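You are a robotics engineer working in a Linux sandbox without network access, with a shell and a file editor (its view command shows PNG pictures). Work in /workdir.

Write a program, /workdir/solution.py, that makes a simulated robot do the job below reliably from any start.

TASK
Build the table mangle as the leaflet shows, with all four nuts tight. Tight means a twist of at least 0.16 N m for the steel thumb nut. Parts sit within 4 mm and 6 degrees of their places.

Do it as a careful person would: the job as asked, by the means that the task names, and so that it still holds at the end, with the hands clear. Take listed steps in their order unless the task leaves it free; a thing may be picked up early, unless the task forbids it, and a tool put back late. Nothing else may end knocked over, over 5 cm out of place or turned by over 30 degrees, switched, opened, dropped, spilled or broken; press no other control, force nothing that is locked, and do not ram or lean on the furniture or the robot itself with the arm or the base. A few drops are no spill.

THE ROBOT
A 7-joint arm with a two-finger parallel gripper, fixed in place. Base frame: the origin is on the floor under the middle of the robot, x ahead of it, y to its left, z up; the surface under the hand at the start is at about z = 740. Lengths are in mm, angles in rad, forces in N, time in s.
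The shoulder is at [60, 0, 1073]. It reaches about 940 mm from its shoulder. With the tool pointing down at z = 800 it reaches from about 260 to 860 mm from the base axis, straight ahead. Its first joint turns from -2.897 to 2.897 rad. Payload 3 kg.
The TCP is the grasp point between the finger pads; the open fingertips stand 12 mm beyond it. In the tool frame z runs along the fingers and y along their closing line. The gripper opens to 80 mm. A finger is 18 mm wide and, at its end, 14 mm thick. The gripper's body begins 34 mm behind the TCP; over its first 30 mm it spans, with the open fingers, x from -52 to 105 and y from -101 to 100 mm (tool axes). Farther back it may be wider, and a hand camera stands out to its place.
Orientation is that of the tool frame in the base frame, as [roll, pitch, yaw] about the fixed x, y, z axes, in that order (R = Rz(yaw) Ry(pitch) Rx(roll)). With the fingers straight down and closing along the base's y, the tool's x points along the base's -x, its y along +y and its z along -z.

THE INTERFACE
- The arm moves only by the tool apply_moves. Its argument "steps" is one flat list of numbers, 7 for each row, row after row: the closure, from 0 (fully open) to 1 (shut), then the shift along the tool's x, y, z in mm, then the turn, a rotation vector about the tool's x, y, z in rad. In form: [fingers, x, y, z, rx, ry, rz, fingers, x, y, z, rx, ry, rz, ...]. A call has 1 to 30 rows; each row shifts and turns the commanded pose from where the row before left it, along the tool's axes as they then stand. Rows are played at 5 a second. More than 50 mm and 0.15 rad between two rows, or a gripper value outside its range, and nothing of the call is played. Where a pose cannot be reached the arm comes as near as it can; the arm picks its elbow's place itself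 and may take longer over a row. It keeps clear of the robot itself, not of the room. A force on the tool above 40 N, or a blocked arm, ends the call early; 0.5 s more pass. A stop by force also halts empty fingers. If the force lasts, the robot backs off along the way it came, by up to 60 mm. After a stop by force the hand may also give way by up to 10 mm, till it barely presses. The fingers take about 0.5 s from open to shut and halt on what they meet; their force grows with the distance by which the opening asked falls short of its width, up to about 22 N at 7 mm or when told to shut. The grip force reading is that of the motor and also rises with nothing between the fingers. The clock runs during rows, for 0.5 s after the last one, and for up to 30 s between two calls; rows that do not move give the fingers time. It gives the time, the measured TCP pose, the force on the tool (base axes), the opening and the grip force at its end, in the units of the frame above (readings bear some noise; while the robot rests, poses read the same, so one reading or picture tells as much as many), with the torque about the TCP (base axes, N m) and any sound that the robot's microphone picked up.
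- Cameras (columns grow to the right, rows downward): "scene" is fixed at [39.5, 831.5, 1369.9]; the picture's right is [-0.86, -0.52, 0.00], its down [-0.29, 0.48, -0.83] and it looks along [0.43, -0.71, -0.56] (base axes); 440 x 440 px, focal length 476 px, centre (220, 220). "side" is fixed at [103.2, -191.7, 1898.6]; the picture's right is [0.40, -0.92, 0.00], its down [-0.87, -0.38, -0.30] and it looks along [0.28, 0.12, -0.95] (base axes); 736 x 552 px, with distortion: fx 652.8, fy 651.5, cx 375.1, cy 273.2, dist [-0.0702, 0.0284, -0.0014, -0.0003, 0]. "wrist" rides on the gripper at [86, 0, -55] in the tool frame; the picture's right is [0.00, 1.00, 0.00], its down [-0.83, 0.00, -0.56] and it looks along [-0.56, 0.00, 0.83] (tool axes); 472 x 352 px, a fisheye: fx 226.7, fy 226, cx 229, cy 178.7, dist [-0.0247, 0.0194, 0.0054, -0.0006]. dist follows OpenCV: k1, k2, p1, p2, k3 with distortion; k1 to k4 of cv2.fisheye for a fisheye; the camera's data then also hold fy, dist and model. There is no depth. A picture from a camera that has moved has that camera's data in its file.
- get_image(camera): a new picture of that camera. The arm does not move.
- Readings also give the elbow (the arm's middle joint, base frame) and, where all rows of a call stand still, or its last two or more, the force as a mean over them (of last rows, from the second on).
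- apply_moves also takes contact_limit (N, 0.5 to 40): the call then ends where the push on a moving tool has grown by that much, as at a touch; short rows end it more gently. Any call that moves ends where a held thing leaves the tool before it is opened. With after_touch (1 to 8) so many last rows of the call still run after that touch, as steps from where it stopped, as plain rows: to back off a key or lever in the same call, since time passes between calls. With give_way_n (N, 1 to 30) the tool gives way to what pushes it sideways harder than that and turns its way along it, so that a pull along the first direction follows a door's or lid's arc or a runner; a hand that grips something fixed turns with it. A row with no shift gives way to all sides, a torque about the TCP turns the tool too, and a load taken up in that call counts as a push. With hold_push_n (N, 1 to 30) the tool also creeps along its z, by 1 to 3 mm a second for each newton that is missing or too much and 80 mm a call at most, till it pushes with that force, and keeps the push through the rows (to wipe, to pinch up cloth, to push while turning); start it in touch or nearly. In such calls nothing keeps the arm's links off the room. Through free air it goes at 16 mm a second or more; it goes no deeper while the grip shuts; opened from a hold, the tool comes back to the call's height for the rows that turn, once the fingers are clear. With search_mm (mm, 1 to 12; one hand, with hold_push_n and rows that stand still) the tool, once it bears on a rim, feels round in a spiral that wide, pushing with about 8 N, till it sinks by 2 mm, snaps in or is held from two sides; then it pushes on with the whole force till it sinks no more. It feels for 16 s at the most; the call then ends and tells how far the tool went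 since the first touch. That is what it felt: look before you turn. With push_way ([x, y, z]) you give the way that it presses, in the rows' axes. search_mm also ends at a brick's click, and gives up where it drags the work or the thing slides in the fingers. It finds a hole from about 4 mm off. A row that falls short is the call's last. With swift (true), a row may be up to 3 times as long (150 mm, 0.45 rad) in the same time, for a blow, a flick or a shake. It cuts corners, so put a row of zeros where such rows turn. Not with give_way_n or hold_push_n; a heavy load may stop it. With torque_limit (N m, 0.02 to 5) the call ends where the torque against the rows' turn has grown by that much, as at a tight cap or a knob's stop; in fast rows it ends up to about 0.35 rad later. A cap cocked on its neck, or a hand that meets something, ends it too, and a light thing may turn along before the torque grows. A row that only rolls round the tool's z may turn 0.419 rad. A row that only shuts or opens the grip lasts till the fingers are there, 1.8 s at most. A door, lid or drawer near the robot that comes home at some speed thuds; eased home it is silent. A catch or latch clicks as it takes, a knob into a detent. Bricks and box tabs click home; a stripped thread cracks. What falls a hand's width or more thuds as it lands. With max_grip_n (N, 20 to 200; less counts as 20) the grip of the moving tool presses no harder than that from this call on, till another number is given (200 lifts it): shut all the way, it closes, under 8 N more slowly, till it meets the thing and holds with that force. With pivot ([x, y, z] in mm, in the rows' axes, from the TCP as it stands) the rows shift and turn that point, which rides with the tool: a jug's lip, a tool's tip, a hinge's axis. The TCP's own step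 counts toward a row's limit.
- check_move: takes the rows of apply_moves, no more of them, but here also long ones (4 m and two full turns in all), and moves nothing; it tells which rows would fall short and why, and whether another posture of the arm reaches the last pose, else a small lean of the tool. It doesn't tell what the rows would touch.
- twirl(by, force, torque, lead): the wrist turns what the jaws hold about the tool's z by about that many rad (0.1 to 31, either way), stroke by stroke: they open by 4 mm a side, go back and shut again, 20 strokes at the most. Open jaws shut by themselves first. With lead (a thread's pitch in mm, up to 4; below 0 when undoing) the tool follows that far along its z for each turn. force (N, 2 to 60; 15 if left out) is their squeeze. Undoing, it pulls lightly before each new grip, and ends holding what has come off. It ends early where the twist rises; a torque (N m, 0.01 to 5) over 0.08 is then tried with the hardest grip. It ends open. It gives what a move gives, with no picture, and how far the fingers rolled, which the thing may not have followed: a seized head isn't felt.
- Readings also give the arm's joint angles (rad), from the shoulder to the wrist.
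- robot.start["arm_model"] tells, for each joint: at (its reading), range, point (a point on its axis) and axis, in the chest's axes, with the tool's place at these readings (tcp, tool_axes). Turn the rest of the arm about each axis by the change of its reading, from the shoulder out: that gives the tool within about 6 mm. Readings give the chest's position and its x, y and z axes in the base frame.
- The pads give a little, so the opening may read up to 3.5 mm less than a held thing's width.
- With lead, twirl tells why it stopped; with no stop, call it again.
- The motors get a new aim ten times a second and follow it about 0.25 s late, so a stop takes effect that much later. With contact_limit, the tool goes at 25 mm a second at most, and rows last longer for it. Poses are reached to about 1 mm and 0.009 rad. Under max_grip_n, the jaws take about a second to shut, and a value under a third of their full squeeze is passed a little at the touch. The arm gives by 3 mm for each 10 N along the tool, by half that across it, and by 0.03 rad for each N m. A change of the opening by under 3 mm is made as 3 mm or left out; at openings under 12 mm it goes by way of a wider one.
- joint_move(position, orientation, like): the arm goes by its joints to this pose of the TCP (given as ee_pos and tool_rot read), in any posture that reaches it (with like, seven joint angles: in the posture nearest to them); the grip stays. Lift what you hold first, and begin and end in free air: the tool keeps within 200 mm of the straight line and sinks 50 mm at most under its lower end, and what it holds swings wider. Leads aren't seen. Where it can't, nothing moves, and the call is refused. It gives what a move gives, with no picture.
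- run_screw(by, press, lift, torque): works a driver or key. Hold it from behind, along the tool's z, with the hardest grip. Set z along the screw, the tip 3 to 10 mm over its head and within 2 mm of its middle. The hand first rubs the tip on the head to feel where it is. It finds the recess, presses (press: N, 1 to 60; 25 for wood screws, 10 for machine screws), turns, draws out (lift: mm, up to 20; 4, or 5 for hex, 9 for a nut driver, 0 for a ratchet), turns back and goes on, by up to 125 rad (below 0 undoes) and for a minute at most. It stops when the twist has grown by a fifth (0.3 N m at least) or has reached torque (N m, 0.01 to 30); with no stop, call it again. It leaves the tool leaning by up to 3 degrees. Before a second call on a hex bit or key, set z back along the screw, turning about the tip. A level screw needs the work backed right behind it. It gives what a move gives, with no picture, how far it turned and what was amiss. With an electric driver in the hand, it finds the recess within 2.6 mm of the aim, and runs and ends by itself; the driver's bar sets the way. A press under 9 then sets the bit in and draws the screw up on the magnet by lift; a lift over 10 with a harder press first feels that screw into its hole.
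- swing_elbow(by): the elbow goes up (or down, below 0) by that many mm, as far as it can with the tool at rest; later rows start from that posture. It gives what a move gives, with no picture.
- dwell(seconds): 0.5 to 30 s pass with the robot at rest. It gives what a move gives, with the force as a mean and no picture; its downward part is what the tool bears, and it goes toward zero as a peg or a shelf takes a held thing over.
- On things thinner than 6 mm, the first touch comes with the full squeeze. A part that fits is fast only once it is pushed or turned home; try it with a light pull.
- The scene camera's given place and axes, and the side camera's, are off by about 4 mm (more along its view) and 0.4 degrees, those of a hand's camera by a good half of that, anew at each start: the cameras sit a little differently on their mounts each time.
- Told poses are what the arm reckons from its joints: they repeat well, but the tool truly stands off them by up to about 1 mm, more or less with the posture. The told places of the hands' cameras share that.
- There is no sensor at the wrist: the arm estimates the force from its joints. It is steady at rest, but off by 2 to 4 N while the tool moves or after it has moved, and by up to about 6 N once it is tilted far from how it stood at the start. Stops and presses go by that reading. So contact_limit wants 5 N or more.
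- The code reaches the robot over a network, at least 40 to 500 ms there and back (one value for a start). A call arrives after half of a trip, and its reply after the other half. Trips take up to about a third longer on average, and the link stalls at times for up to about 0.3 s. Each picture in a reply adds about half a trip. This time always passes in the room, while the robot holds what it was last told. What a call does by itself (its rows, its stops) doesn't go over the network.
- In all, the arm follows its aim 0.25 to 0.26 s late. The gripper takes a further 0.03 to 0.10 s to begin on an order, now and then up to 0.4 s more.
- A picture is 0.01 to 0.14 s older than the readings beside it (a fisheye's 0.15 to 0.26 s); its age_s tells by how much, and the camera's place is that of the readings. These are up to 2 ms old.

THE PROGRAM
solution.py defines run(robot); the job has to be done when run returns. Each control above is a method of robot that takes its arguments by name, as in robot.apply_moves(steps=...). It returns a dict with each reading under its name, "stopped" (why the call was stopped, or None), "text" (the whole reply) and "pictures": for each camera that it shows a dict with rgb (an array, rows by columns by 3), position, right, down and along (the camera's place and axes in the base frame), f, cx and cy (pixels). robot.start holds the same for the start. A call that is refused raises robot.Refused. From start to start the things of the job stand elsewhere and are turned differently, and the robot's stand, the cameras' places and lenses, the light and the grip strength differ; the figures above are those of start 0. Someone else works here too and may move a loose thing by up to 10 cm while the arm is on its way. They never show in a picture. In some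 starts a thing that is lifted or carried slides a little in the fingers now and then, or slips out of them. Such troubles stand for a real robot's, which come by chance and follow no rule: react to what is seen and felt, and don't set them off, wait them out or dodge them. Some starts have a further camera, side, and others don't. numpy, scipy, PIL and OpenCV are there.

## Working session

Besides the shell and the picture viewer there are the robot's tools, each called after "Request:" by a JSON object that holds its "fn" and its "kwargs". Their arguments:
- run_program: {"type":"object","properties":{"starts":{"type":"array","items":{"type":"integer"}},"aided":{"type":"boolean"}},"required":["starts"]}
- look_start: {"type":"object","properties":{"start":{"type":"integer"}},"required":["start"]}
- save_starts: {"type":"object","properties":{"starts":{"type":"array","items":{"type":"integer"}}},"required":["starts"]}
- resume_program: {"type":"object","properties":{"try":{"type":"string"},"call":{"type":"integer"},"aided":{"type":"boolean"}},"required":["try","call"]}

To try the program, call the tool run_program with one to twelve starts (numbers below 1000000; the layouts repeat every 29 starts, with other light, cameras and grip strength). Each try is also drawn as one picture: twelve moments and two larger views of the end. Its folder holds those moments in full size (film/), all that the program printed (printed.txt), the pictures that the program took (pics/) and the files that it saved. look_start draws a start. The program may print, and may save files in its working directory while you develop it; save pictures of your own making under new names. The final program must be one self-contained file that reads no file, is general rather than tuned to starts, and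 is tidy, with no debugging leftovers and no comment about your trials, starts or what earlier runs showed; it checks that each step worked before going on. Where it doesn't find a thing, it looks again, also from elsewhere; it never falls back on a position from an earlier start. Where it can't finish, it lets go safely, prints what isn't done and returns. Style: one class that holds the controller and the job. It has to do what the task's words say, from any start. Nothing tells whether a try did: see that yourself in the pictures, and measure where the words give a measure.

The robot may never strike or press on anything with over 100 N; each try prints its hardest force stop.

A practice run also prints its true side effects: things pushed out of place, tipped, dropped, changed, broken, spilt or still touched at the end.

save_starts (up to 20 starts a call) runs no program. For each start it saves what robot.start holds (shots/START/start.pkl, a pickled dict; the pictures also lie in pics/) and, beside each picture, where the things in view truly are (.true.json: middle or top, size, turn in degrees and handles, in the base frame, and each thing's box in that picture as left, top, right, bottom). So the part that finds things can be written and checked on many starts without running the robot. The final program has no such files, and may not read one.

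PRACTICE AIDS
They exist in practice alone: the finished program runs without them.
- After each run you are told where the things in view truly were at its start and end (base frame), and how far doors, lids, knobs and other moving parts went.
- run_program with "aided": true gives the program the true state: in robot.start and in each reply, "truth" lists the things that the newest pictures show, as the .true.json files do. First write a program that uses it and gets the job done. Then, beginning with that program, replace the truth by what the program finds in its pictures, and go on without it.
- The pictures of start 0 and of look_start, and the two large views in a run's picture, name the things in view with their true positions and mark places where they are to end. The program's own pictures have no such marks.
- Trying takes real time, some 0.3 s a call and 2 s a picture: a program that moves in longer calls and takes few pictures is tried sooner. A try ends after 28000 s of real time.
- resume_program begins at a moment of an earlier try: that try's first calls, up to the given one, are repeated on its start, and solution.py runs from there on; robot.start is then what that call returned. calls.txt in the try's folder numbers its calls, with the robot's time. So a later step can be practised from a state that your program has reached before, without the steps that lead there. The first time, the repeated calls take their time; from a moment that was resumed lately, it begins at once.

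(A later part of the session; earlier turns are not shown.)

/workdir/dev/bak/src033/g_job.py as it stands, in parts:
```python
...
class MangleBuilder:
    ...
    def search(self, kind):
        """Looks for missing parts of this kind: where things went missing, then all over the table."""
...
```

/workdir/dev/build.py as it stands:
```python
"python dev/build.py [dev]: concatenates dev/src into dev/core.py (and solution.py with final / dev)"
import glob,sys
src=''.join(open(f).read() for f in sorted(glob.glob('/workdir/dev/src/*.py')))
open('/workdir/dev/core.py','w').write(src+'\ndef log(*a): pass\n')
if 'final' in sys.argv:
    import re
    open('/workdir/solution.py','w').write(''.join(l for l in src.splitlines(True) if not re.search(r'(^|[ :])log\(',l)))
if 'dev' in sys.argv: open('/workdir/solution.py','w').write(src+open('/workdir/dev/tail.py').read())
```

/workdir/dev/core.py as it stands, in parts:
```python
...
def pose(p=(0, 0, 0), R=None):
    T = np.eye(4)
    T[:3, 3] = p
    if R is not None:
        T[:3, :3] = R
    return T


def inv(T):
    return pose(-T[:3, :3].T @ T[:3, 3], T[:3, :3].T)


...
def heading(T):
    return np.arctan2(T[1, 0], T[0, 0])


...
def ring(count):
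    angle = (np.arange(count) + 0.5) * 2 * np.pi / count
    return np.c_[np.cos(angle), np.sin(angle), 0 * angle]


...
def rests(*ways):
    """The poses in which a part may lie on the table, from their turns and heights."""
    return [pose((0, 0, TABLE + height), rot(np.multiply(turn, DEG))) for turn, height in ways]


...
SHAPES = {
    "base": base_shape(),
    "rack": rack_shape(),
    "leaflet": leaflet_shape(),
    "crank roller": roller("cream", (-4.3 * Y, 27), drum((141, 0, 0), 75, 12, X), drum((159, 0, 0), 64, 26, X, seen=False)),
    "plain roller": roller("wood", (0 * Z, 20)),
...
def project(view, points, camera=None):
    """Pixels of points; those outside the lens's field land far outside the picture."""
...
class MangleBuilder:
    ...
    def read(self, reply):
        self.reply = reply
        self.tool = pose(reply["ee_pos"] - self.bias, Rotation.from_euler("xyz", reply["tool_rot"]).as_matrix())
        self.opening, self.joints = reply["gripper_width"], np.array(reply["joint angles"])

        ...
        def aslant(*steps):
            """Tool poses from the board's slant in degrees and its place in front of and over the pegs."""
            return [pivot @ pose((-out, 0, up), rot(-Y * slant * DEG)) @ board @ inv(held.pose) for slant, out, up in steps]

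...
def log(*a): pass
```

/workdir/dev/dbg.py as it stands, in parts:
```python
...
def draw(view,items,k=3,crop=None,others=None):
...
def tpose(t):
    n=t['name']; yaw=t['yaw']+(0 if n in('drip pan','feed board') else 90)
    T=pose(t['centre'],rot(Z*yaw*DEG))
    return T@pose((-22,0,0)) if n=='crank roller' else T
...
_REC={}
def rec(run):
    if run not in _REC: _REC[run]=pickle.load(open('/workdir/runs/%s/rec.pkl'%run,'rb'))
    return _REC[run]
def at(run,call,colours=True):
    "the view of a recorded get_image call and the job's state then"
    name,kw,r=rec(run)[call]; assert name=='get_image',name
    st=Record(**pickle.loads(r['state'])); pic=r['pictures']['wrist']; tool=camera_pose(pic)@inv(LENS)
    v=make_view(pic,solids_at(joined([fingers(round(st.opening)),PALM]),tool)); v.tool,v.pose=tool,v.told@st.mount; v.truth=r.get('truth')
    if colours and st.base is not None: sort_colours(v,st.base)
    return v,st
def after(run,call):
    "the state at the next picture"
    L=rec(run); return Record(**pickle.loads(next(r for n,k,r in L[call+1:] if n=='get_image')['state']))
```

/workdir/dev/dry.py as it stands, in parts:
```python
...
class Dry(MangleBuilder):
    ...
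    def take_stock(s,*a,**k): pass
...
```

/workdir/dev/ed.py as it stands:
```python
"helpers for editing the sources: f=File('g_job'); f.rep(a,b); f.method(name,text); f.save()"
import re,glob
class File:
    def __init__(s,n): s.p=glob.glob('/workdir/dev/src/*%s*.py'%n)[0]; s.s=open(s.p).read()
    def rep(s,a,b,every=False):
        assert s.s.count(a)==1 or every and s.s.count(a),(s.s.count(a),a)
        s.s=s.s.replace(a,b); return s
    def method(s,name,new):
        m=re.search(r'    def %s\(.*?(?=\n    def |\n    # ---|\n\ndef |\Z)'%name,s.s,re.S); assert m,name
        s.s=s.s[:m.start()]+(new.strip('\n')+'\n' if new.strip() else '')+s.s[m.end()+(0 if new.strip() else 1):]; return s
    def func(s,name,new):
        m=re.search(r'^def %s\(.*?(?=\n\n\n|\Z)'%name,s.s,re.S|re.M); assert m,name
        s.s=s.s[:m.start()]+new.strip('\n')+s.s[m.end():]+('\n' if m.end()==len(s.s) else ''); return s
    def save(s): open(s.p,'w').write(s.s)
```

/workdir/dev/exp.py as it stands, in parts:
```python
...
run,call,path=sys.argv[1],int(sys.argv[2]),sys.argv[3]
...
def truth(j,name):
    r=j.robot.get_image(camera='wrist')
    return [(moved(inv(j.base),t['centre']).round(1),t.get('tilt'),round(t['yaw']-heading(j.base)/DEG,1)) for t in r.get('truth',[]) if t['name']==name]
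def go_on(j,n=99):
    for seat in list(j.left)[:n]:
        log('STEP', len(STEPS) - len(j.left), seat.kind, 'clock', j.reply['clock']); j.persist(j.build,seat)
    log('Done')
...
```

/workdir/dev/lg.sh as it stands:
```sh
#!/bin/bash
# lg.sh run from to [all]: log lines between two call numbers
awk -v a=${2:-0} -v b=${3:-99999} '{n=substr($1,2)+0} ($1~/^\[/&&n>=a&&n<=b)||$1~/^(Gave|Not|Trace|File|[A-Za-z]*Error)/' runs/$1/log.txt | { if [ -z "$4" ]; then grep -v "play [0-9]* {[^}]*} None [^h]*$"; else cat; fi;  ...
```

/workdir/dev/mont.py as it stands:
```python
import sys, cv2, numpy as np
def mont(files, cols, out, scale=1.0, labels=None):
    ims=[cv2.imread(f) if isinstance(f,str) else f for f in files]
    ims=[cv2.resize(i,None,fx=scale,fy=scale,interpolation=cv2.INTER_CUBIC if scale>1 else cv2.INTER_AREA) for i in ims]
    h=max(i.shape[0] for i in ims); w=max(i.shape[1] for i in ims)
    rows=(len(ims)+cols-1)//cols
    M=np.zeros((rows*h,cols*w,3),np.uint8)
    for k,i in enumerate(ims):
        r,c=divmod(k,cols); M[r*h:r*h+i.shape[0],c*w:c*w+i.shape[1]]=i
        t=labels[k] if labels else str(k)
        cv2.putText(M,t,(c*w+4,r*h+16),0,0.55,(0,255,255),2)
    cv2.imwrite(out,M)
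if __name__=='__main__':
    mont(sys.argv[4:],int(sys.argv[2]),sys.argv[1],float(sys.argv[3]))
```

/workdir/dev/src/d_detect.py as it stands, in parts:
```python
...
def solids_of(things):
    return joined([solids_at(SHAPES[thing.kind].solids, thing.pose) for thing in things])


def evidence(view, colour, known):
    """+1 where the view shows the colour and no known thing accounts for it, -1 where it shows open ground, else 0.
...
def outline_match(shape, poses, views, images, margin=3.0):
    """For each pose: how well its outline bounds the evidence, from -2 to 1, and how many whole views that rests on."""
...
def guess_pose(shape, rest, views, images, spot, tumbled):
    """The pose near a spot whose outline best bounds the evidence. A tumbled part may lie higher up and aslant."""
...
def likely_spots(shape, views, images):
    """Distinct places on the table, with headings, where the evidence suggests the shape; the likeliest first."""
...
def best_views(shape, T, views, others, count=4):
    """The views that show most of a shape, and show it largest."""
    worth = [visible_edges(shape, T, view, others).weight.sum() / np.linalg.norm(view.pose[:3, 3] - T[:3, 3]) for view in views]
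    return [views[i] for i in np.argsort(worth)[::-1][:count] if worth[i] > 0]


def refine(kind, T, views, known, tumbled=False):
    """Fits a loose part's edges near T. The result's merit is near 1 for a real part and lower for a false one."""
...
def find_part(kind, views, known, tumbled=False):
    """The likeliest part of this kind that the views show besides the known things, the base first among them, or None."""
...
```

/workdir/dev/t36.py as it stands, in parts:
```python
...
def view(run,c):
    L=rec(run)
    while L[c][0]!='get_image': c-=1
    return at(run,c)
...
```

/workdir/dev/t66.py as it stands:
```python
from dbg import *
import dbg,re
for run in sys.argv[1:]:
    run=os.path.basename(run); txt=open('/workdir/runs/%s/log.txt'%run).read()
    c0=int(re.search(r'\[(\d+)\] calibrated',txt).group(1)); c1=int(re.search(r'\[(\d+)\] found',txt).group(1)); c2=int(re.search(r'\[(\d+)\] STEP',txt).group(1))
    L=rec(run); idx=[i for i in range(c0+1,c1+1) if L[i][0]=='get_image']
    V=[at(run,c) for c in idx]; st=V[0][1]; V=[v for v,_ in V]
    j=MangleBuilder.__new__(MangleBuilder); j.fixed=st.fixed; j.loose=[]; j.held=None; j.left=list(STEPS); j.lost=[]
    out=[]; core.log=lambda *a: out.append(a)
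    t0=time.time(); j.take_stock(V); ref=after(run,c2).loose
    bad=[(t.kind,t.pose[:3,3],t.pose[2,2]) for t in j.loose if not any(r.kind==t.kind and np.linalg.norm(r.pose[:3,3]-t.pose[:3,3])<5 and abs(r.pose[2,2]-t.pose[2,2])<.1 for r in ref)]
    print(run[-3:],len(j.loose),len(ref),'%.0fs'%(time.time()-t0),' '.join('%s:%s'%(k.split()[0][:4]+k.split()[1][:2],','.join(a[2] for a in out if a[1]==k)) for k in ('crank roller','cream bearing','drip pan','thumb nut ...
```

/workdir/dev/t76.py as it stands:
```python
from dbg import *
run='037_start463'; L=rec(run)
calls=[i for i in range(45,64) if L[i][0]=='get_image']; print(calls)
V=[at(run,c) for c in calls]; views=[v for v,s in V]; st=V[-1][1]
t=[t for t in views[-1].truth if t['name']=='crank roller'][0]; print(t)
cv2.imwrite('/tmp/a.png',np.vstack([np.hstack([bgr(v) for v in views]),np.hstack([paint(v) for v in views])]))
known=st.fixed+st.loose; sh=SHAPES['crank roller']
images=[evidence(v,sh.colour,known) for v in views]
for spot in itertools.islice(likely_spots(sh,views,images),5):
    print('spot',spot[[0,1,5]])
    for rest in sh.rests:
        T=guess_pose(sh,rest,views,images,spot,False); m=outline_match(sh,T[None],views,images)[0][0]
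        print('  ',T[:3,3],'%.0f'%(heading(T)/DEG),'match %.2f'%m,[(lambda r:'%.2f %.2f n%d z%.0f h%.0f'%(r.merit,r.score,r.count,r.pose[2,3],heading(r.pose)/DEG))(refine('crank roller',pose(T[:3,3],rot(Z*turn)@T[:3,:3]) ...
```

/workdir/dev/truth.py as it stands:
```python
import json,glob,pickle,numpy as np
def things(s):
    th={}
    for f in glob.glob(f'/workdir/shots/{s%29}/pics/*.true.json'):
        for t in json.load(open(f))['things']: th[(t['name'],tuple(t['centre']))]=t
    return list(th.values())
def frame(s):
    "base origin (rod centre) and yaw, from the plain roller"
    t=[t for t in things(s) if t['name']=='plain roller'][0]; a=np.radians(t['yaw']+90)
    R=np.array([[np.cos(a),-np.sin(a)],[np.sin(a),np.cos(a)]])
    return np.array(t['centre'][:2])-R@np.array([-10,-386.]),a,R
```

```bash
cd /workdir; python dev/t66.py runs/033* 2>&1 | cut -c1-220
```

```text
435 20 20 20s cranro:1.19 creabe:1.20,1.04 drippa:0.97 thumnu:1.12,1.12,1.03,1.01 brasbr:1.33,1.27 feedbo:1.23 []
438 20 20 30s cranro:1.16 creabe:1.13,0.97 drippa:0.84 thumnu:1.02,1.00,1.01,0.97 brasbr:1.30,1.29 feedbo:1.31 []
441 20 20 12s cranro:1.23 creabe:1.15,1.06 drippa:1.02 thumnu:1.19,1.10,1.14,1.11 brasbr:1.36,1.34 feedbo:1.36 []
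445 20 20 28s cranro:1.11 creabe:0.92,0.91 drippa:0.83 thumnu:1.20,1.21,1.13,1.03 brasbr:1.25,1.14 feedbo:1.12 []
450 20 20 12s cranro:1.20 creabe:1.22,1.09 drippa:0.94 thumnu:1.23,1.08,1.15,1.15 brasbr:1.37,1.33 feedbo:1.37 []
451 20 20 17s cranro:1.11 creabe:1.19,1.16 drippa:0.84 thumnu:1.16,1.15,1.11,1.03 brasbr:1.26,1.30 feedbo:1.18 []
452 20 20 22s cranro:1.14 creabe:1.13,1.05 drippa:0.83 thumnu:1.10,1.06,0.97,0.98 brasbr:1.24,1.24 feedbo:1.31 []
455 20 20 11s cranro:1.22 creabe:1.17,1.25 drippa:0.96 thumnu:1.19,1.16,1.14,1.08 brasbr:1.31,1.28 feedbo:1.23 []
456 19 20 17s cranro:1.16 creabe:1.15,1.11 drippa: thumnu:1.13,1.05,1.08,1.04 brasbr:1.25,1.25 feedbo:1.09 []
459 20 20 12s cranro:1.21 creabe:1.25,1.19 drippa:1.05 thumnu:1.22,1.21,1.13,1.23 brasbr:1.35,1.29 feedbo:1.34 []
460 20 20 12s cranro:1.21 creabe:1.16,1.24 drippa:0.99 thumnu:1.24,1.24,1.16,1.06 brasbr:1.35,1.35 feedbo:1.28 []
463 19 19 13s cranro:1.22 creabe:1.21,1.18 drippa: thumnu:1.22,1.15,1.20,1.11 brasbr:1.34,1.29 feedbo:1.33 []
```

```bash
cd /workdir; python dev/t76.py | sed -n 3,6p; cat > dev/t78.py <<'EOF'
from dbg import *
import dbg,re
ims=[]
for run in sys.argv[1:]:
    run=os.path.basename(run); txt=open('/workdir/runs/%s/log.txt'%run).read()
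    c0=int(re.search(r'\[(\d+)\] calibrated',txt).group(1)); c1=int(re.search(r'\[(\d+)\] found',txt).group(1)); c2=int(re.search(r'\[(\d+)\] STEP',txt).group(1))
    L=rec(run); idx=[i for i in range(c0+1,c1+1) if L[i][0]=='get_image']
    V=[at(run,c) for c in idx]; V=[v for v,_ in V]; st=after(run,c2)
    t=next(t for n,k,r in L for t in r.get('truth') or [] if t['name']=='drip pan'); T=tpose(t); sh=SHAPES['drip pan']
    known=st.fixed+[x for x in st.loose if x.kind!='drip pan']; images=[evidence(v,'steel',known) for v in V]
    r=refine('drip pan',T,V,known); m=outline_match(sh,r.pose[None],V,images)[0][0]
    spots=list(itertools.islice(likely_spots(sh,V,images),8)); near=[i for i,s in enumerate(spots) if np.linalg.norm(s[:2]-T[:2,3])<40]
    g=[guess_pose(sh,sh.rests[0],V,images,spots[i],False) for i in near[:1]]
    print(run[-3:],'at truth merit %.2f score %.2f match %.2f'%(r.merit,r.score,m),r.pose[:3,3]-T[:3,3],'spots',near,[((inv(T)@x)[:2,3].round(1),round(np.degrees(np.arctan(np.tan(heading(inv(T)@x)))),1),'%.2f'%outline_match(sh,x[None],V,images)[0][0],'%.2f'%refine('drip pan',x,V,known).merit) for x in g],flush=True)
    row=[]
    for v in best_views(sh,T,V,solids_of(known),2):
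        c=np.clip(project(v,T[None,:3,3])[0].astype(int)-75,0,(322,202)); e=images[[u is v for u in V].index(True)]
        row+=[draw(v,[(sh,r.pose)],2)[2*c[1]:2*c[1]+300,2*c[0]:2*c[0]+300],cv2.resize(np.dstack([(e*127+127).astype(np.uint8)]*3)[c[1]:c[1]+150,c[0]:c[0]+150],None,fx=2,fy=2,interpolation=0)]
    ims.append(np.hstack(row)); dbg._REC.clear()
cv2.imwrite('/tmp/a.png',np.vstack(ims))
EOF
python dev/t78.py 033_start463 033_start456 033_start438 033_start452
```

```text
spot [ 725.25 -163.67    1.55]
   [ 724.32 -167.01  784.  ] 90 match 0.51 ['0.73 0.39 n1101 z775 h90', '0.76 0.42 n1092 z776 h-90']
   [ 723.83 -161.31  767.  ] 90 match 0.84 ['0.92 0.47 n1095 z769 h90', '1.22 0.76 n1096 z769 h-90']
spot [ 720.94 -251.26    1.57]
463 at truth merit 0.89 score 0.79 match 0.35 [ 0.88 -1.03 -0.22] spots [6] [(array([ 3.7, -3.4]), np.float64(0.8), '-0.12', '0.90')]
456 at truth merit 0.78 score 0.60 match 0.47 [-0.25 -0.51 -0.02] spots [0] [(array([-0.7,  0.7]), np.float64(0.1), '0.35', '0.76')]
438 at truth merit 0.83 score 0.68 match 0.42 [ 2.73 -0.48  0.  ] spots [0] [(array([-0.7,  0. ]), np.float64(-1.0), '0.43', '0.83')]
452 at truth merit 0.84 score 0.61 match 0.56 [ 0.9   0.9  -0.04] spots [0] [(array([ 1.1, -1.5]), np.float64(0.1), '0.49', '0.82')]
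```

View /tmp/a.png

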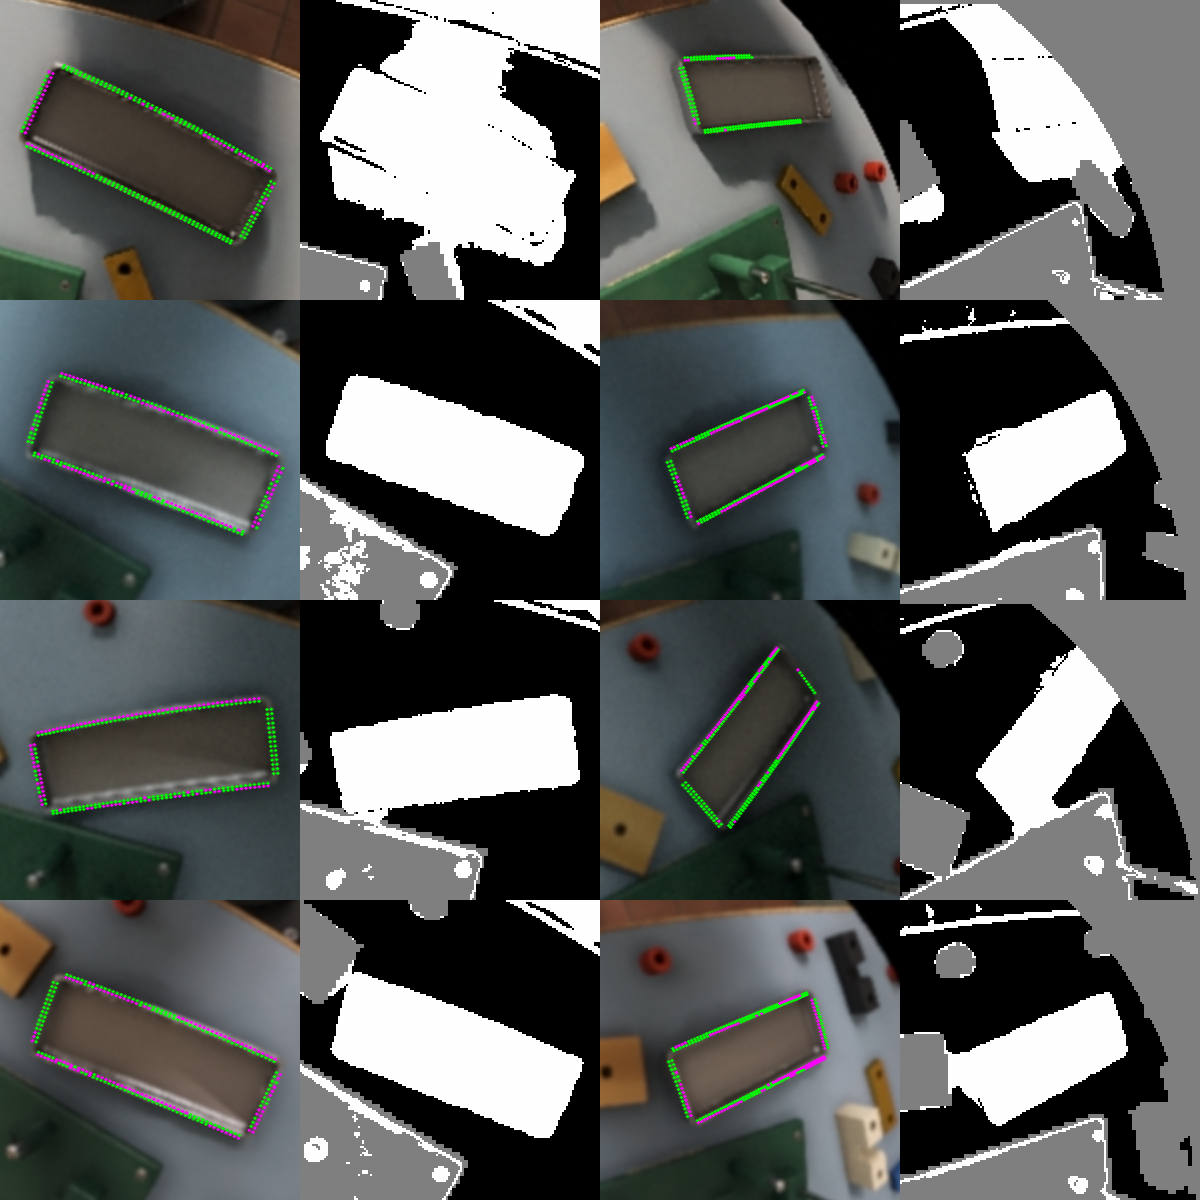

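```bash
cd /workdir; cat > dev/e4.py <<'EOF'
import sys; sys.path.insert(0,'/workdir/dev')
from ed import File
f=File('d_detect')
f.rep("""    view.colours["steel"] = view.open & ~np.any([view.colours[c] for c in ("table", "red", "blue", "green", "yellow")], 0)
""","""    shadow = (light < 0) & (warm < 0.03) & (blue < 0.25) & (red > -0.2)
    view.colours["steel"] = view.open & ~shadow & ~np.any([view.colours[c] for c in ("table", "red", "blue", "green", "yellow")], 0)
""")
f.rep("""    body = shape.body @ np.swapaxes(poses[:, :3, :3], 1, 2) + poses[:, None, :3, 3]
""","""    body = shape.body @ np.swapaxes(poses[:, :3, :3], 1, 2) + poses[:, None, :3, 3]
    margin = max(margin, 7 * (shape.form == "pan"))
""")
f.save()
EOF
python dev/e4.py; python dev/t78.py 033_start463 033_start456 033_start438 033_start452;  python dev/t66.py runs/033* 2>&1 | cut -c1-220 | awk '{print $1,$2,$3,$4,$7,$8,$11,$12,$13,$14,$15}'
```

```text
463 at truth merit 1.08 score 0.79 match 0.73 [ 0.88 -1.03 -0.22] spots [0] [(array([-3.4,  0.3]), np.float64(0.9), '0.93', '1.10')]
456 at truth merit 1.01 score 0.60 match 0.93 [-0.25 -0.51 -0.02] spots [0] [(array([3.1, 0.9]), np.float64(1.6), '0.93', '0.99')]
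438 at truth merit 1.01 score 0.68 match 0.79 [ 2.73 -0.48  0.  ] spots [0] [(array([-0.1,  0.5]), np.float64(0.2), '0.94', '1.02')]
452 at truth merit 0.98 score 0.61 match 0.84 [ 0.9   0.9  -0.04] spots [0] [(array([ 0.3, -0.2]), np.float64(1.6), '0.91', '0.98')]
435 20 20 17s drippa:1.09 thumnu:1.14,1.15,1.05,1.04 []    
438 20 20 29s drippa:1.01 thumnu:1.02,1.02,1.00,0.97 []    
441 20 20 11s drippa:1.10 thumnu:1.18,1.11,1.14,1.10 []    
445 20 20 22s drippa:0.83 thumnu:1.21,1.20,1.17,1.07 []    
450 20 20 11s drippa:1.08 thumnu:1.25,1.16,1.10,1.18 []    
451 20 20 17s drippa:0.99 thumnu:1.16,1.15,1.12,1.02 []    
452 20 20 23s drippa:0.99 thumnu:1.10,1.08,0.97,0.99 []    
455 20 20 11s drippa:1.12 thumnu:1.21,1.19,1.14,1.12 []    
456 20 20 20s drippa:1.00 thumnu:1.12,1.08,1.05,1.04 []    
459 20 20 11s drippa:1.15 thumnu:1.24,1.23,1.14,1.25 []    
460 20 20 12s drippa:1.12 thumnu:1.25,1.19,1.26,1.13 []    
463 20 19 13s drippa:1.10 thumnu:1.23,1.16,1.22,1.15 [('drip pan', array([ 420.87, -180.9
```

```bash
cd /workdir; python dev/t78.py 033_start445; python dev/t66.py $(ls -d runs/031* runs/029* runs/028* runs/027* 2>/dev/null | while read r; do grep -q "STEP 0 " $r/log.txt 2>/dev/null && grep -q calibrated $r/log.txt && echo $r; done) 2>&1 | cut -c1-220 | awk '{print $1,$2,$3,$4,$5,$6,$7,$8,$11,$12,$13,$14,$15}'
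```

```text
445 at truth merit 0.96 score 0.63 match 0.76 [-1.11  0.36  0.13] spots [0, 7] [(array([ 1.9, -3.5]), np.float64(0.4), '0.83', '0.95')]
415 20 20 29s cranro:1.10 creabe:1.14,1.02 drippa:1.04 thumnu:1.11,1.06,1.01,1.01 []    
417 20 20 14s cranro:1.19 creabe:1.24,0.96 drippa:1.13 thumnu:1.13,1.10,1.21,1.14 []    
419 20 20 20s cranro:1.10 creabe:1.16,1.14 drippa:1.10 thumnu:1.21,1.07,1.04,1.04 []    
424 20 20 13s cranro:1.23 creabe:1.17,1.21 drippa:1.13 thumnu:1.19,1.24,1.19,1.11 []    
425 20 20 16s cranro:1.19 creabe:1.08,1.12 drippa:1.06 thumnu:1.16,1.17,1.14,0.92 []    
427 20 20 20s cranro:1.16 creabe:1.16,1.01 drippa:0.92 thumnu:1.14,1.18,1.13,1.04 []    
428 20 20 20s cranro:1.16 creabe:1.21,1.01 drippa:1.02 thumnu:1.17,1.15,1.17,0.86 []    
430 20 20 12s cranro:1.16 creabe:1.25,1.15 drippa:1.12 thumnu:1.24,1.25,1.20,1.23 []    
434 20 20 18s cranro:1.13 creabe:1.15,1.19 drippa:1.06 thumnu:1.08,1.15,1.17,1.03 []    
```

View /tmp/a.png

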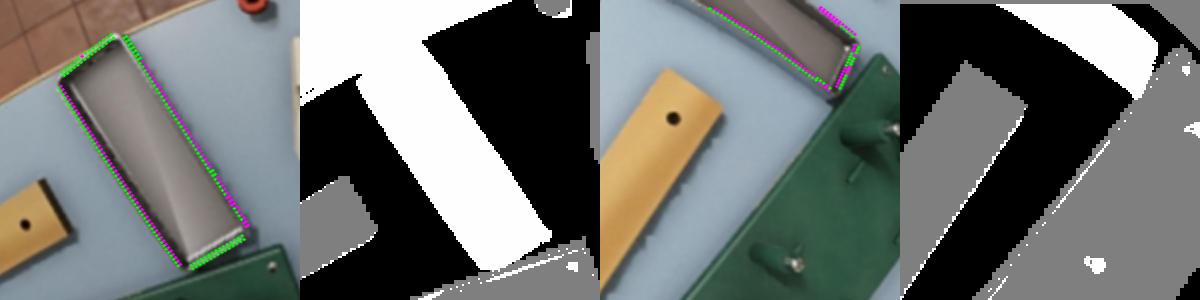

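```bash
cd /workdir; ls -t dev/t*.py | head -16 | tr '\n' ' '; grep -l "mirroring\|side" dev/t6*.py dev/t7[0-3].py; for r in runs/02[5-9]* runs/030* runs/032*; do echo $r $(grep -c . $r/log.txt) $(grep -m2 "found thumb nut" $r/log.txt | cut -c1-80); done
```

```text
dev/t78.py dev/t66.py dev/t77.py dev/t76.py dev/t75.py dev/t74.py dev/t73.py dev/t42.py dev/t72.py dev/t71.py dev/t70.py dev/t69.py dev/t68.py dev/t67.py dev/t65.py dev/t63.py dev/t72.py
dev/t73.py
runs/025_start328 118
runs/026_start336 150
runs/027_start331 25
runs/028_start331 19 [7] found thumb nut 0.91 False [ 372.5 -289.1 748.2] [0. 0. 1.]
runs/029_start331 87
runs/030_start331 223 [24] found thumb nut 1.10 False [ 365.4 -288.6 748. ] [0. 0. 1.] [42] found thumb nut 1.07 False [ 356.5 -288.3 748. ] [0. 0. 1.]
runs/032_start331 252
```

```bash
cd /workdir; cat dev/t65.py | head -30; echo ------; cat dev/t67.py | head -20; echo -----; dev/lg.sh 030_start331 0 999 | grep -i "found\|gone\|SETB" | head; dev/lg.sh 029_start331 0 999 | grep -i "found\|gone\|SETB" | head -5
```

```text
from dbg import *
sh=SHAPES['thumb nut']; run='030_start331'
L=rec(run)
pics=[i for i,(n,k,r) in enumerate(L) if n=='get_image']
print(pics)
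ims=[]
for lo,hi in ((60,66),(164,170),(187,193),(210,224)):
    idx=[i for i in pics if lo<=i<=hi]
    V=[at(run,c) for c in idx]; st=V[0][1]; V=[v for v,_ in V]
    known=[t for t in st.fixed+st.loose if np.linalg.norm(t.pose[:2,3]-(353,-155))>25]
    E=[evidence(v,'steel',known) for v in V]
    best=None
    for a in np.arange(0,360,20):
      for dx,dy in itertools.product((-4,0,4),(-4,0,4)):
        c={60:(349.4,-144),164:(353,-158),187:(352,-162),210:(352,-162)}[lo]
        r=fit(sh,pose((c[0]+dx,c[1]+dy,0),rot(Z*a*DEG))@sh.rests[1],V,(3,3,.5,0,0,.2),others=solids_of(known))
        if best is None or r.score>best.score: best=r
    r=refine('thumb nut',best.pose,V,known)
    print(idx,'true: merit %.2f score %.2f n %d'%(r.merit,r.score,r.count),r.pose[:3,3],r.pose[:3,2],outline_match(sh,r.pose[None],V,E))
    for spot in itertools.islice(likely_spots(sh,V,E),2):
        for rest in sh.rests:
            T=guess_pose(sh,rest,V,E,spot,False); q=refine('thumb nut',T,V,known)
            print('   guess',T[:3,3],T[:3,2],outline_match(sh,T[None],V,E)[0],'-> %.2f %.2f'%(q.merit,q.score),q.pose[:3,3],q.pose[:3,2])
    for v,e in zip(V,E):
        p=project(v,r.pose[:3,3]).astype(int); x,y=np.clip(p-25,0,(420,300))
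        im=bgr(v); im2=im.copy(); im2[e>0]=im2[e>0]*.6+np.array((0,0,100))
        ims.append(np.vstack([cv2.resize(i[y:y+50,x:x+50],None,fx=4,fy=4,interpolation=cv2.INTER_NEAREST) for i in (im,im2)]))
while len(ims)%5: ims.append(ims[0]*0)
cv2.imwrite('/workdir/view/a.png',np.vstack([np.hstack(ims[i:i+5]) for i in range(0,len(ims),5)]))
------
from dbg import *
import resource,tracemalloc
run='031_start430'; L=rec(run)
print([ (j['range']) for j in L[0][2]['arm_model']['joints']] if 'joints' in L[0][2]['arm_model'] else L[0][2]['arm_model'])
idx=[i for i in range(4,31) if L[i][0]=='get_image']
V=[at(run,c,False) for c in idx]; st=V[-1][1]; V=[v for v,_ in V]
tracemalloc.start(); t0=time.time(); r=fit_mount(st.base,st.mount,V); print(len(V),r.score,tracemalloc.get_traced_memory()[1]/1e6,time.time()-t0)
print(resource.getrusage(resource.RUSAGE_SELF).ru_maxrss/1e3)
-----
[13] SETBACK row 5: the held thing left the tool
[24] found thumb nut 1.10 False [365.4 -288.6 748. ] [0. 0. 1.]
[34] SETBACK row 5: the held thing left the tool
[42] found thumb nut 1.07 False [356.5 -288.3 748. ] [0. 0. 1.]
[66] found thumb nut 1.18 False [349.4 -144. 752.9] [0. 1. 0.]
[94] found thumb nut 1.12 False [352. -166.4 748. ] [0. 0. 1.]
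[170] found thumb nut 0.80 False [353.3 -157.8 752.8] [0. 1. 0.]
[193] found thumb nut 0.82 False [354. -162.9 752.8] [0. 1. 0.]
[224] SETBACK none
[225] SETBACK none
```

```bash
cd /workdir; cat > dev/e5.py <<'EOF'
import sys; sys.path.insert(0,'/workdir/dev')
from ed import File
f=File('d_detect')
f.rep("""if mirroring else [T]
""","""if mirroring else [T]
    if shape.form == "pan":  # it shows mirror images of its rim
        starts += [T @ pose(off) for off in 3 * ring(4)]
""")
f.save()
EOF
python dev/e5.py; cat > dev/t79.py <<'EOF'
from dbg import *
sh=SHAPES['thumb nut']; run='030_start331'; L=rec(run)
pics=[i for i,(n,k,r) in enumerate(L) if n=='get_image']
for lo,hi in ((60,66),(164,170),(187,193),(210,224)):
    idx=[i for i in pics if lo<=i<=hi]
    V=[at(run,c) for c in idx]; st=V[0][1]; V=[v for v,_ in V]
    known=[t for t in st.fixed+st.loose if np.linalg.norm(t.pose[:2,3]-(353,-155))>25]
    for n in range(2,len(V)+1):
        r=[find_part('thumb nut',V[:n],known,t) for t in (False,True)]
        print(lo,n,[x and '%.2f %s up %.2f'%(x.merit,x.pose[:3,3].round(),x.pose[2,2]) for x in r])
EOF
python dev/t79.py; python dev/t66.py runs/033_start445 | cut -c1-200
```

```text
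60 2 ['0.99 [ 349. -144.  753.] up -0.00', '0.83 [ 350. -142.  746.] up -0.27']
164 2 ['0.83 [ 349. -158.  753.] up 0.00', '0.83 [ 353. -158.  755.] up -0.04']
187 2 ['0.83 [ 350. -163.  753.] up -0.00', None]
210 2 [None, None]
210 3 [None, None]
210 4 [None, None]
445 20 20 29s cranro:1.11 creabe:0.92,0.91 drippa:0.85 thumnu:1.21,1.20,1.17,1.07 brasbr:1.25,1.14 feedbo:1.12 []
```

```bash
cd /workdir; cp dev/src/d_detect.py /tmp/d_new.py; cp dev/bak/src033/d_detect.py dev/src/d_detect.py; python dev/t79.py; cp /tmp/d_new.py dev/src/d_detect.py; python dev/t65.py 2>&1 | tail -6 | cut -c1-200
```

```text
60 2 ['0.98 [ 349. -144.  753.] up 0.00', '0.83 [ 356. -144.  748.] up 0.39']
164 2 ['0.83 [ 349. -158.  753.] up 0.00', None]
187 2 ['0.83 [ 350. -163.  753.] up 0.00', None]
210 2 [None, None]
210 3 [None, None]
210 4 ['0.84 [ 354. -162.  753.] up -0.00', None]
   guess [532.14  96.98 752.85] [-0.78 -0.63  0.  ] [0.75] -> -0.56 0.12 [531.91  95.54 752.8 ] [-0.77 -0.64  0.  ]
[213, 216, 219, 224] true: merit 0.84 score 0.71 n 204 [ 353.71 -161.61  752.65] [-0.48  0.88  0.  ] (array([0.09]), array([3.68]))
   guess [ 354.57 -160.44  748.  ] [0. 0. 1.] [-0.33] -> 0.27 0.47 [ 358.6  -161.65  747.94] [0. 0. 1.]
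   guess [ 353.89 -164.02  752.85] [-0.22  0.98  0.  ] [0.26] -> 0.84 0.71 [ 353.73 -161.58  752.76] [-0.47  0.88  0.  ]
   guess [484.27 -45.77 748.  ] [0. 0. 1.] [0.81] -> -0.45 0.19 [487.66 -45.48 748.  ] [0. 0. 1.]
   guess [477.14 -47.77 752.85] [-0.83  0.56  0.  ] [0.8] -> -0.36 0.31 [477.74 -42.41 752.84] [-0.86  0.52  0.  ]
```

View /workdir/view/a.png

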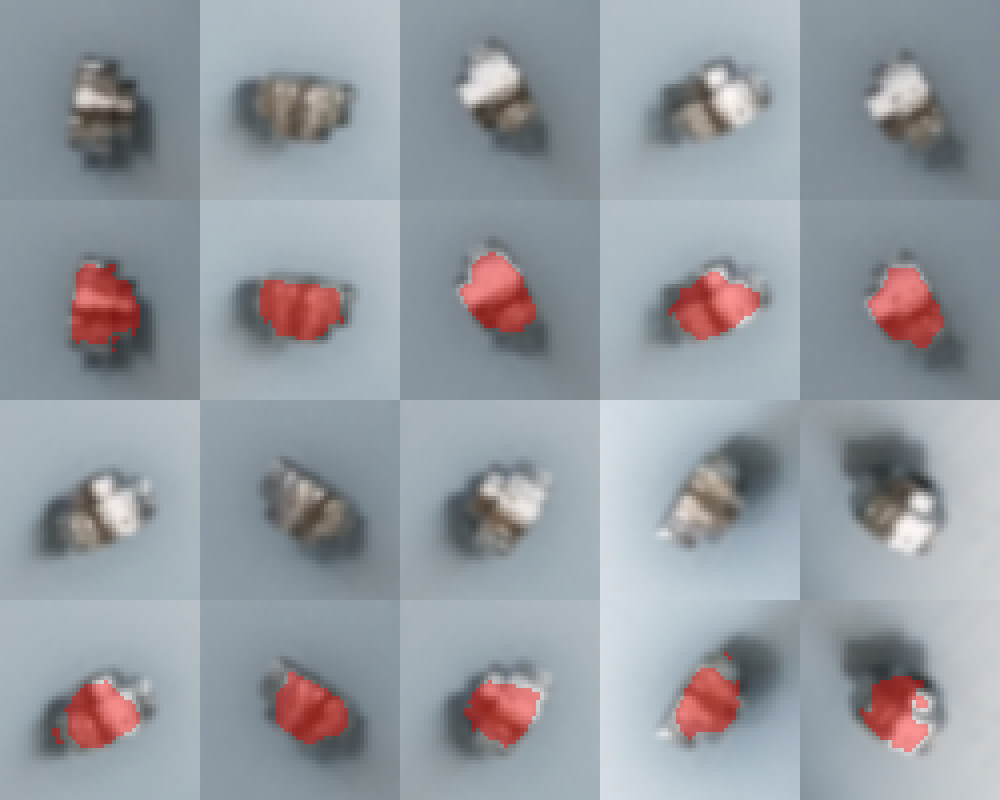

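```bash
cd /workdir; cat > dev/e6.py <<'EOF'
import sys; sys.path.insert(0,'/workdir/dev')
from ed import File
f=File('d_detect')
f.rep("""views, images)[0][0] > 0.3:""","""views, images)[0][0] > (0.1 if shape.colour == "steel" else 0.3):""")
f.save()
EOF
python dev/e6.py; python dev/t79.py; cat > dev/x_on.py <<'EOF'
def experiment(j):
    j.unconfirmed=False
    go_on(j,3)
    print(truth(j,'crank roller'))
EOF
python dev/exp.py 033_start463 132 dev/x_on.py 130
```

```text
60 2 ['0.99 [ 349. -144.  753.] up -0.00', '0.83 [ 350. -142.  746.] up -0.27']
164 2 ['0.83 [ 349. -158.  753.] up 0.00', '0.83 [ 353. -158.  755.] up -0.04']
187 2 ['0.83 [ 350. -163.  753.] up -0.00', None]
210 2 [None, '0.83 [ 359. -162.  745.] up -0.26']
210 3 [None, None]
210 4 ['0.84 [ 354. -162.  753.] up 0.00', '0.83 [ 354. -162.  754.] up 0.02']
```

Request:
{"fn": "resume_program", "kwargs": {"try": "033_start463", "call": 132, "aided": true}}

```text
start 463: the program ran to its end; ended at 490 s after 152 calls; force stops 0; side effects: none; picture: runs/038_start463/film.png
truly, at the start (base frame, mm): black bearing middle [718.0, -65.0, 752.0], turned 135.0 degrees; black bearing middle [692.0, -250.0, 752.0], turned -104.0 degrees; cream bearing middle [626.0, -340.0, 760.0], turned -98.0 degrees; cream bearing middle [572.0, -453.0, 760.0], turned -37.0 degrees; pressure pad middle [833.0, -130.0, 747.0], turned -138.0 degrees; pressure pad middle [826.0, -255.0, 747.0], turned -113.0 degrees; brass bridge middle [510.0, -240.0, 745.0], turned 80.0 degrees; brass bridge middle [583.0, -64.0, 745.0], turned 75.0 degrees; red buffer middle [480.0, -66.0, 749.0], turned 63.0 degrees; red buffer middle [557.0, -195.0, 749.0], turned -119.0 degrees; red buffer middle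 [662.0, -125.0, 749.0], turned -59.0 degrees; red buffer middle [599.0, -158.0, 749.0], turned -157.0 degrees; crank roller middle [233.0, -624.0, 784.0], turned -135.0 degrees; plain roller middle [140.0, -686.0, 784.0], turned -135.0 degrees; drip pan middle [420.0, -180.0, 749.0], turned -145.0 degrees; feed board middle [255.0, -367.0, 747.0], turned -129.0 degrees
truly, at the end (base frame, mm): black bearing middle [342.0, -498.0, 792.0], turned 45.0 degrees; black bearing middle [498.0, -343.0, 792.0], turned -135.0 degrees; cream bearing middle [626.0, -340.0, 760.0], turned -98.0 degrees; cream bearing middle [572.0, -453.0, 760.0], turned -37.0 degrees; pressure pad middle [833.0, -130.0, 747.0], turned -138.0 degrees; pressure pad middle [826.0, -255.0, 747.0], turned -113.0 degrees; brass bridge middle [510.0, -240.0, 745.0], turned 80.0 degrees; brass bridge middle [583.0, -64.0, 745.0], turned 75.0 degrees; red buffer middle [480.0, -66.0, 749.0], turned 63.0 degrees; red buffer middle [557.0, -195.0, 749.0], turned -119.0 degrees; red buffer middle [662.0, -125.0, 749.0], turned -59.0 degrees; red buffer middle [599.0, -158.0, 749.0], turned -157.0 degrees; crank roller middle [404.0, -436.0, 798.0], turned 135.0 degrees; plain roller middle [140.0, -686.0, 784.0], turned -135.0 degrees; drip pan middle [420.0, -422.0, 761.0], turned -135.0 degrees; feed board middle [255.0, -367.0, 747.0], turned -129.0 degrees
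calls | 152 | real 248 cpu 36 | [151] Done
```

```bash
cd /workdir; dev/lg.sh 038_start463 0 999 | grep -v "hold\|slid\|base 0" | uniq -f1 -c | head -40; tail -1 runs/038_start463/log.txt
```

```text
      1 [2] STEP 1 black bearing clock 213.1
      1 [2] CLEAR thumb nut 0 False
      1 [2] TAKE black bearing [-40.7 462.2 12.7] w 24.0 38 lean 0 cost 0.2
      1 [7] hover 1.01 0.84 [0.4 0.3 0. ]
      1 [20] let go at 23.179333328433245
      1 [28] seat 0.76 first 0.76 rest 0.38 n106 [0.1 -0. 1.6] 1.3 deg match 0.8
      1 [28] STEP 2 drip pan clock 264.7
      1 [28] CLEAR thumb nut 0 False
      1 [28] TAKE crank roller [-9.4 -276.6 44.4] w 40.0 54 lean 0 cost 0.1
      1 [33] hover 1.12 0.86 [-0.1 0.3 0.1]
      1 [44] LAY crank roller [30. 400. 37.4] [0. 0. 1.]
      1 [57] found crank roller 1.22 False [724.8 -157.9 769. ] [0.1 0. 1. ]
      1 [57] found drip pan 0.84 True [455. -160.5 751.7] [-0.4 -0.3 0.9]
      1 [57] TAKE thumb nut [23.6 -189.1 8.2] w 25.7 40 lean 15 cost 4.0
      1 [62] hover 0.97 0.65 [0.4 0.8 -0. ]
      1 [70] LAY thumb nut [130. -200. 7.9] [0. 0. 1.]
      1 [74] TAKE drip pan [-160.3 208.6 11.6] w 60.0 74 lean 18 cost 2.7
      1 [79] hover 0.25 0.25 [3.5 1.3 2.1]
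      1 [79] SETBACK the drip pan is not where it was
      1 [87] found drip pan 1.17 False [420.9 -180.6 748.8] [0. 0. 1.]
      1 [87] TAKE drip pan [-170.2 170.2 8.7] w 60.0 74 lean 0 cost 0.3
      1 [92] hover 1.17 0.83 [1.2 0.3 0. ]
      1 [109] play 22 L10 row 22: TOUCH [420.4 -421.6 773.4] [-0.6 -0.6 5.1] 59.7 [-0.1, 1.6, 1.7]
      1 [110] laid pan [-0.7 -0.6 4.1] 4.263778143641957 [1.2 0.3]
      1 [117] laid pan [0.2 -0.8 1.1] 1.469313647742183 [-1.1 0.3]
      1 [123] seat 0.73 first 0.73 rest 0.73 n77 [0.2 -1.5 -0. ] 0.5 deg match 0.7
      1 [123] STEP 3 crank roller clock 433.9
      1 [123] TAKE crank roller [28.3 401.5 28.9] w 40.0 54 lean 4 cost 0.5
      1 [128] hover 1.25 0.92 [0.4 0. -0.2]
      1 [145] laid at 0.0 [0.3 0. 1.1]
      1 [151] seat 0.79 first 0.79 rest 0.79 n241 [-0.8 -0.7 1.7] 0.3 deg match 0.7
      1 [151] Done
      1 [(array([-1.3, -22.1, 57.9]), 90, np.float64(180.1))]
[(array([ -1.3, -22.1,  57.9]), 90, np.float64(180.1))]
```

```bash
cd /workdir; cat > dev/e7.py <<'EOF'
import sys; sys.path.insert(0,'/workdir/dev')
from ed import File
f=File('g_job')
f.rep('''    def take_stock(self, views, tumbled=False):
        """Forgets loose parts that the views show to be gone, and adds those that they show anew."""''','''    def take_stock(self, views, fallen=None):
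        """Forgets loose parts that the views show to be gone, and adds new ones. Those of the fallen kind may lie aslant."""''')
f.rep("(False, True)[:1 + tumbled]]","(False, True)[:1 + (kind == fallen)]]")
f.rep("self.take_stock(views, tumbled=True)","self.take_stock(views, kind)")
f.save()
EOF
python dev/e7.py; cat dev/dry.py
```

```text
"dry run of the planning logic on true layouts: no physics, perfect sight"
from dbg import *
from t11 import layout
VERB='-v' in sys.argv
def lg(*a):
    if VERB and a[0]!='play' or a[0] in('SETBACK','no route'): print('   ',*a)
core.log=lg
class Fake:
    class Refused(Exception): pass
    def __init__(s,T): s.T=T; s.w=80; s.width=0; s.rows=0; s.calls=0; s.start=s.reply(); s.start['pictures']={'wrist':dict(position=T[:3,3],right=X,down=Y,along=Z)}
    def reply(s): return dict(ee_pos=s.T[:3,3],tool_rot=Rotation.from_matrix(s.T[:3,:3]).as_euler('xyz'),gripper_width=s.w,stopped=None,text='',clock=s.rows*.2+s.calls*.7,wrist_force=0,**{'joint angles':[0]*7})
    def check_move(s,steps): return {}
    def twirl(s,**k): s.w=34; return {**s.reply(),'stopped':'torque asked for'}
    def apply_moves(s,steps,**k):
        s.calls+=1
        for r in np.reshape(steps,(-1,7)):
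            assert np.linalg.norm(r[1:4])<=50 and np.linalg.norm(r[4:])<=.15,r
            s.T=nudged(s.T,r[1:]); s.rows+=1; s.w=max(80*(1-r[0]),s.width if r[0]==1 else 0)
            if spare_reach(s.T)[0]<-1 and s.width!=48: print('    out of reach',s.T[:3,3],spare_reach(s.T))
        return s.reply()
class Dry(MangleBuilder):
    moves=0
    def locate_base(s): s.base=s.B; s.fixed=s.K
    def survey(s,*a):
        if not s.loose and len(s.left)==len(STEPS):
            for t in s.L: s.add_loose(t.kind,t.pose)
    def look(s): return Record(tool=s.tool)
    def look_at(s,*a): return []
    def take_stock(s,*a,**k): pass
    def measure_hold(s,v): pass
    def inspect(s,seat): s.open_to(80); s.travel(s.over_base(min(seat.pose[0,3],0)-55,.4*seat.pose[1,3],235,180)); return s.base@seat.pose
    def take(s,thing,grip): s.robot.width=grip.width; return super().take(thing,grip)
    def lay_aside(s,near):
        s.moves.append(s.held.kind.split()[0]); n=len(s.lost); h=s.held; super().lay_aside(near)
        if len(s.lost)>n: p=s.lost.pop()[1]; s.moves[-1]+='(tipped)'; T=backed(s.tool,-HOVER)@h.pose; s.add_loose(h.kind,pose((*p[:2],0),rot(Z*heading(T)))@SHAPES[h.kind].rests[0])
core.refine=lambda kind,T,*a: Record(pose=T,merit=1.1,score=.8)
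core.fit=lambda shape,T,*a,**k: Record(pose=T,score=.8,count=100)
def nuts(B,K,L,rng):
    if 'pocket' in sys.argv:
        T=B@pose((rng.uniform(24,40),rng.uniform(-200,-184),8))
        if clearance(SHAPES['thumb nut'].solids,T,solids_of(K+L))[0]>14: L.append(Record(kind='thumb nut',pose=T))
    while sum(t.kind=='thumb nut' for t in L)<4:
        T=B@pose((rng.uniform(-230,200),rng.uniform(-540,100),8))
        if 260<np.linalg.norm((T[:3,3]-SHOULDER)[:2])<800 and clearance(SHAPES['thumb nut'].solids,T,solids_of(K+L))[0]>14: L.append(Record(kind='thumb nut',pose=T))
if __name__=='__main__':
  for s in [int(a) for a in sys.argv[1:] if a.isdigit()] or range(29):
    t0=time.time(); B,K,L=layout(s); nuts(B,K,L,np.random.default_rng(s+int(os.environ.get('SEED',0))))
    r=Fake(B@pose((-20,0,300),pointing_down(np.pi))); j=Dry(r); j.B,j.K,j.L=B,[k for k in K if k.kind!='rack'],L; j.moves=[]; j.run()
    print(s,'left',len(j.left),j.moves,'rows',r.rows,'calls',r.calls,'%.0fs'%(time.time()-t0),flush=True)
```

```bash
cd /workdir; python dev/build.py; (SEED=100 timeout 560 python dev/dry.py $(seq 0 14) > /tmp/d1.txt 2>&1 &) ; sleep 2; SEED=100 timeout 560 python dev/dry.py $(seq 15 28) > /tmp/d2.txt 2>&1; sleep 10; cat /tmp/d1.txt /tmp/d2.txt | cut -c1-170 | sed "s/'//g"
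```

```text
0 left 0 [feed, thumb, black, drip, thumb, thumb] rows 3161 calls 403 57s
1 left 0 [feed, thumb, drip, cream, red, red, thumb, thumb] rows 3228 calls 422 61s
2 left 0 [pressure, cream, thumb] rows 2842 calls 364 27s
3 left 0 [red] rows 2692 calls 343 19s
4 left 0 [feed, black, cream, thumb, thumb, thumb] rows 2987 calls 399 35s
5 left 0 [drip, cream, pressure, thumb, thumb] rows 2972 calls 386 40s
6 left 0 [black, cream, brass, thumb] rows 3004 calls 378 25s
7 left 0 [drip, black, cream, pressure] rows 2914 calls 377 25s
8 left 0 [brass, thumb, pressure, thumb, feed] rows 3085 calls 389 37s
9 left 0 [brass, black, pressure, red, thumb] rows 2986 calls 388 57s
    SETBACK the red buffer cannot be taken up
    SETBACK no red buffer was found
    SETBACK no red buffer was found
    SETBACK no red buffer was found
    SETBACK no red buffer was found
    SETBACK no red buffer was found
    SETBACK no red buffer was found
    SETBACK no red buffer was found
    SETBACK no red buffer was found
    SETBACK no red buffer was found
Gave up: no red buffer was found.
Not built in: red buffer, brass bridge, brass bridge, thumb nut, thumb nut, thumb nut, thumb nut, feed board
10 left 8 [crank(tipped), thumb, pressure, red, red] rows 2031 calls 258 28s
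11 left 0 [black, drip, thumb] rows 2933 calls 366 25s
15 left 0 [pressure] rows 2728 calls 343 21s
16 left 0 [thumb, black, cream, pressure, pressure, red] rows 3053 calls 398 27s
17 left 0 [black, cream, cream, red] rows 2941 calls 374 24s
18 left 0 [red, feed, black, cream, cream, pressure, thumb, thumb, thumb] rows 3348 calls 433 33s
19 left 0 [cream, black, cream, pressure, pressure, red, thumb] rows 3164 calls 409 25s
20 left 0 [cream, pressure] rows 2745 calls 352 19s
21 left 0 [brass, black, pressure, red, thumb, thumb, feed] rows 3155 calls 409 53s
22 left 0 [brass, black, pressure, brass, thumb] rows 3099 calls 391 45s
23 left 0 [red, thumb, black, cream, pressure] rows 3031 calls 388 25s
24 left 0 [drip, red, thumb] rows 2892 calls 365 39s
25 left 0 [black, black, pressure, brass] rows 2967 calls 376 27s
26 left 0 [black, brass, thumb, thumb] rows 2948 calls 377 45s
27 left 0 [black, black] rows 2863 calls 355 23s
28 left 0 [cream, pressure, brass, thumb] rows 2948 calls 376 34s
```

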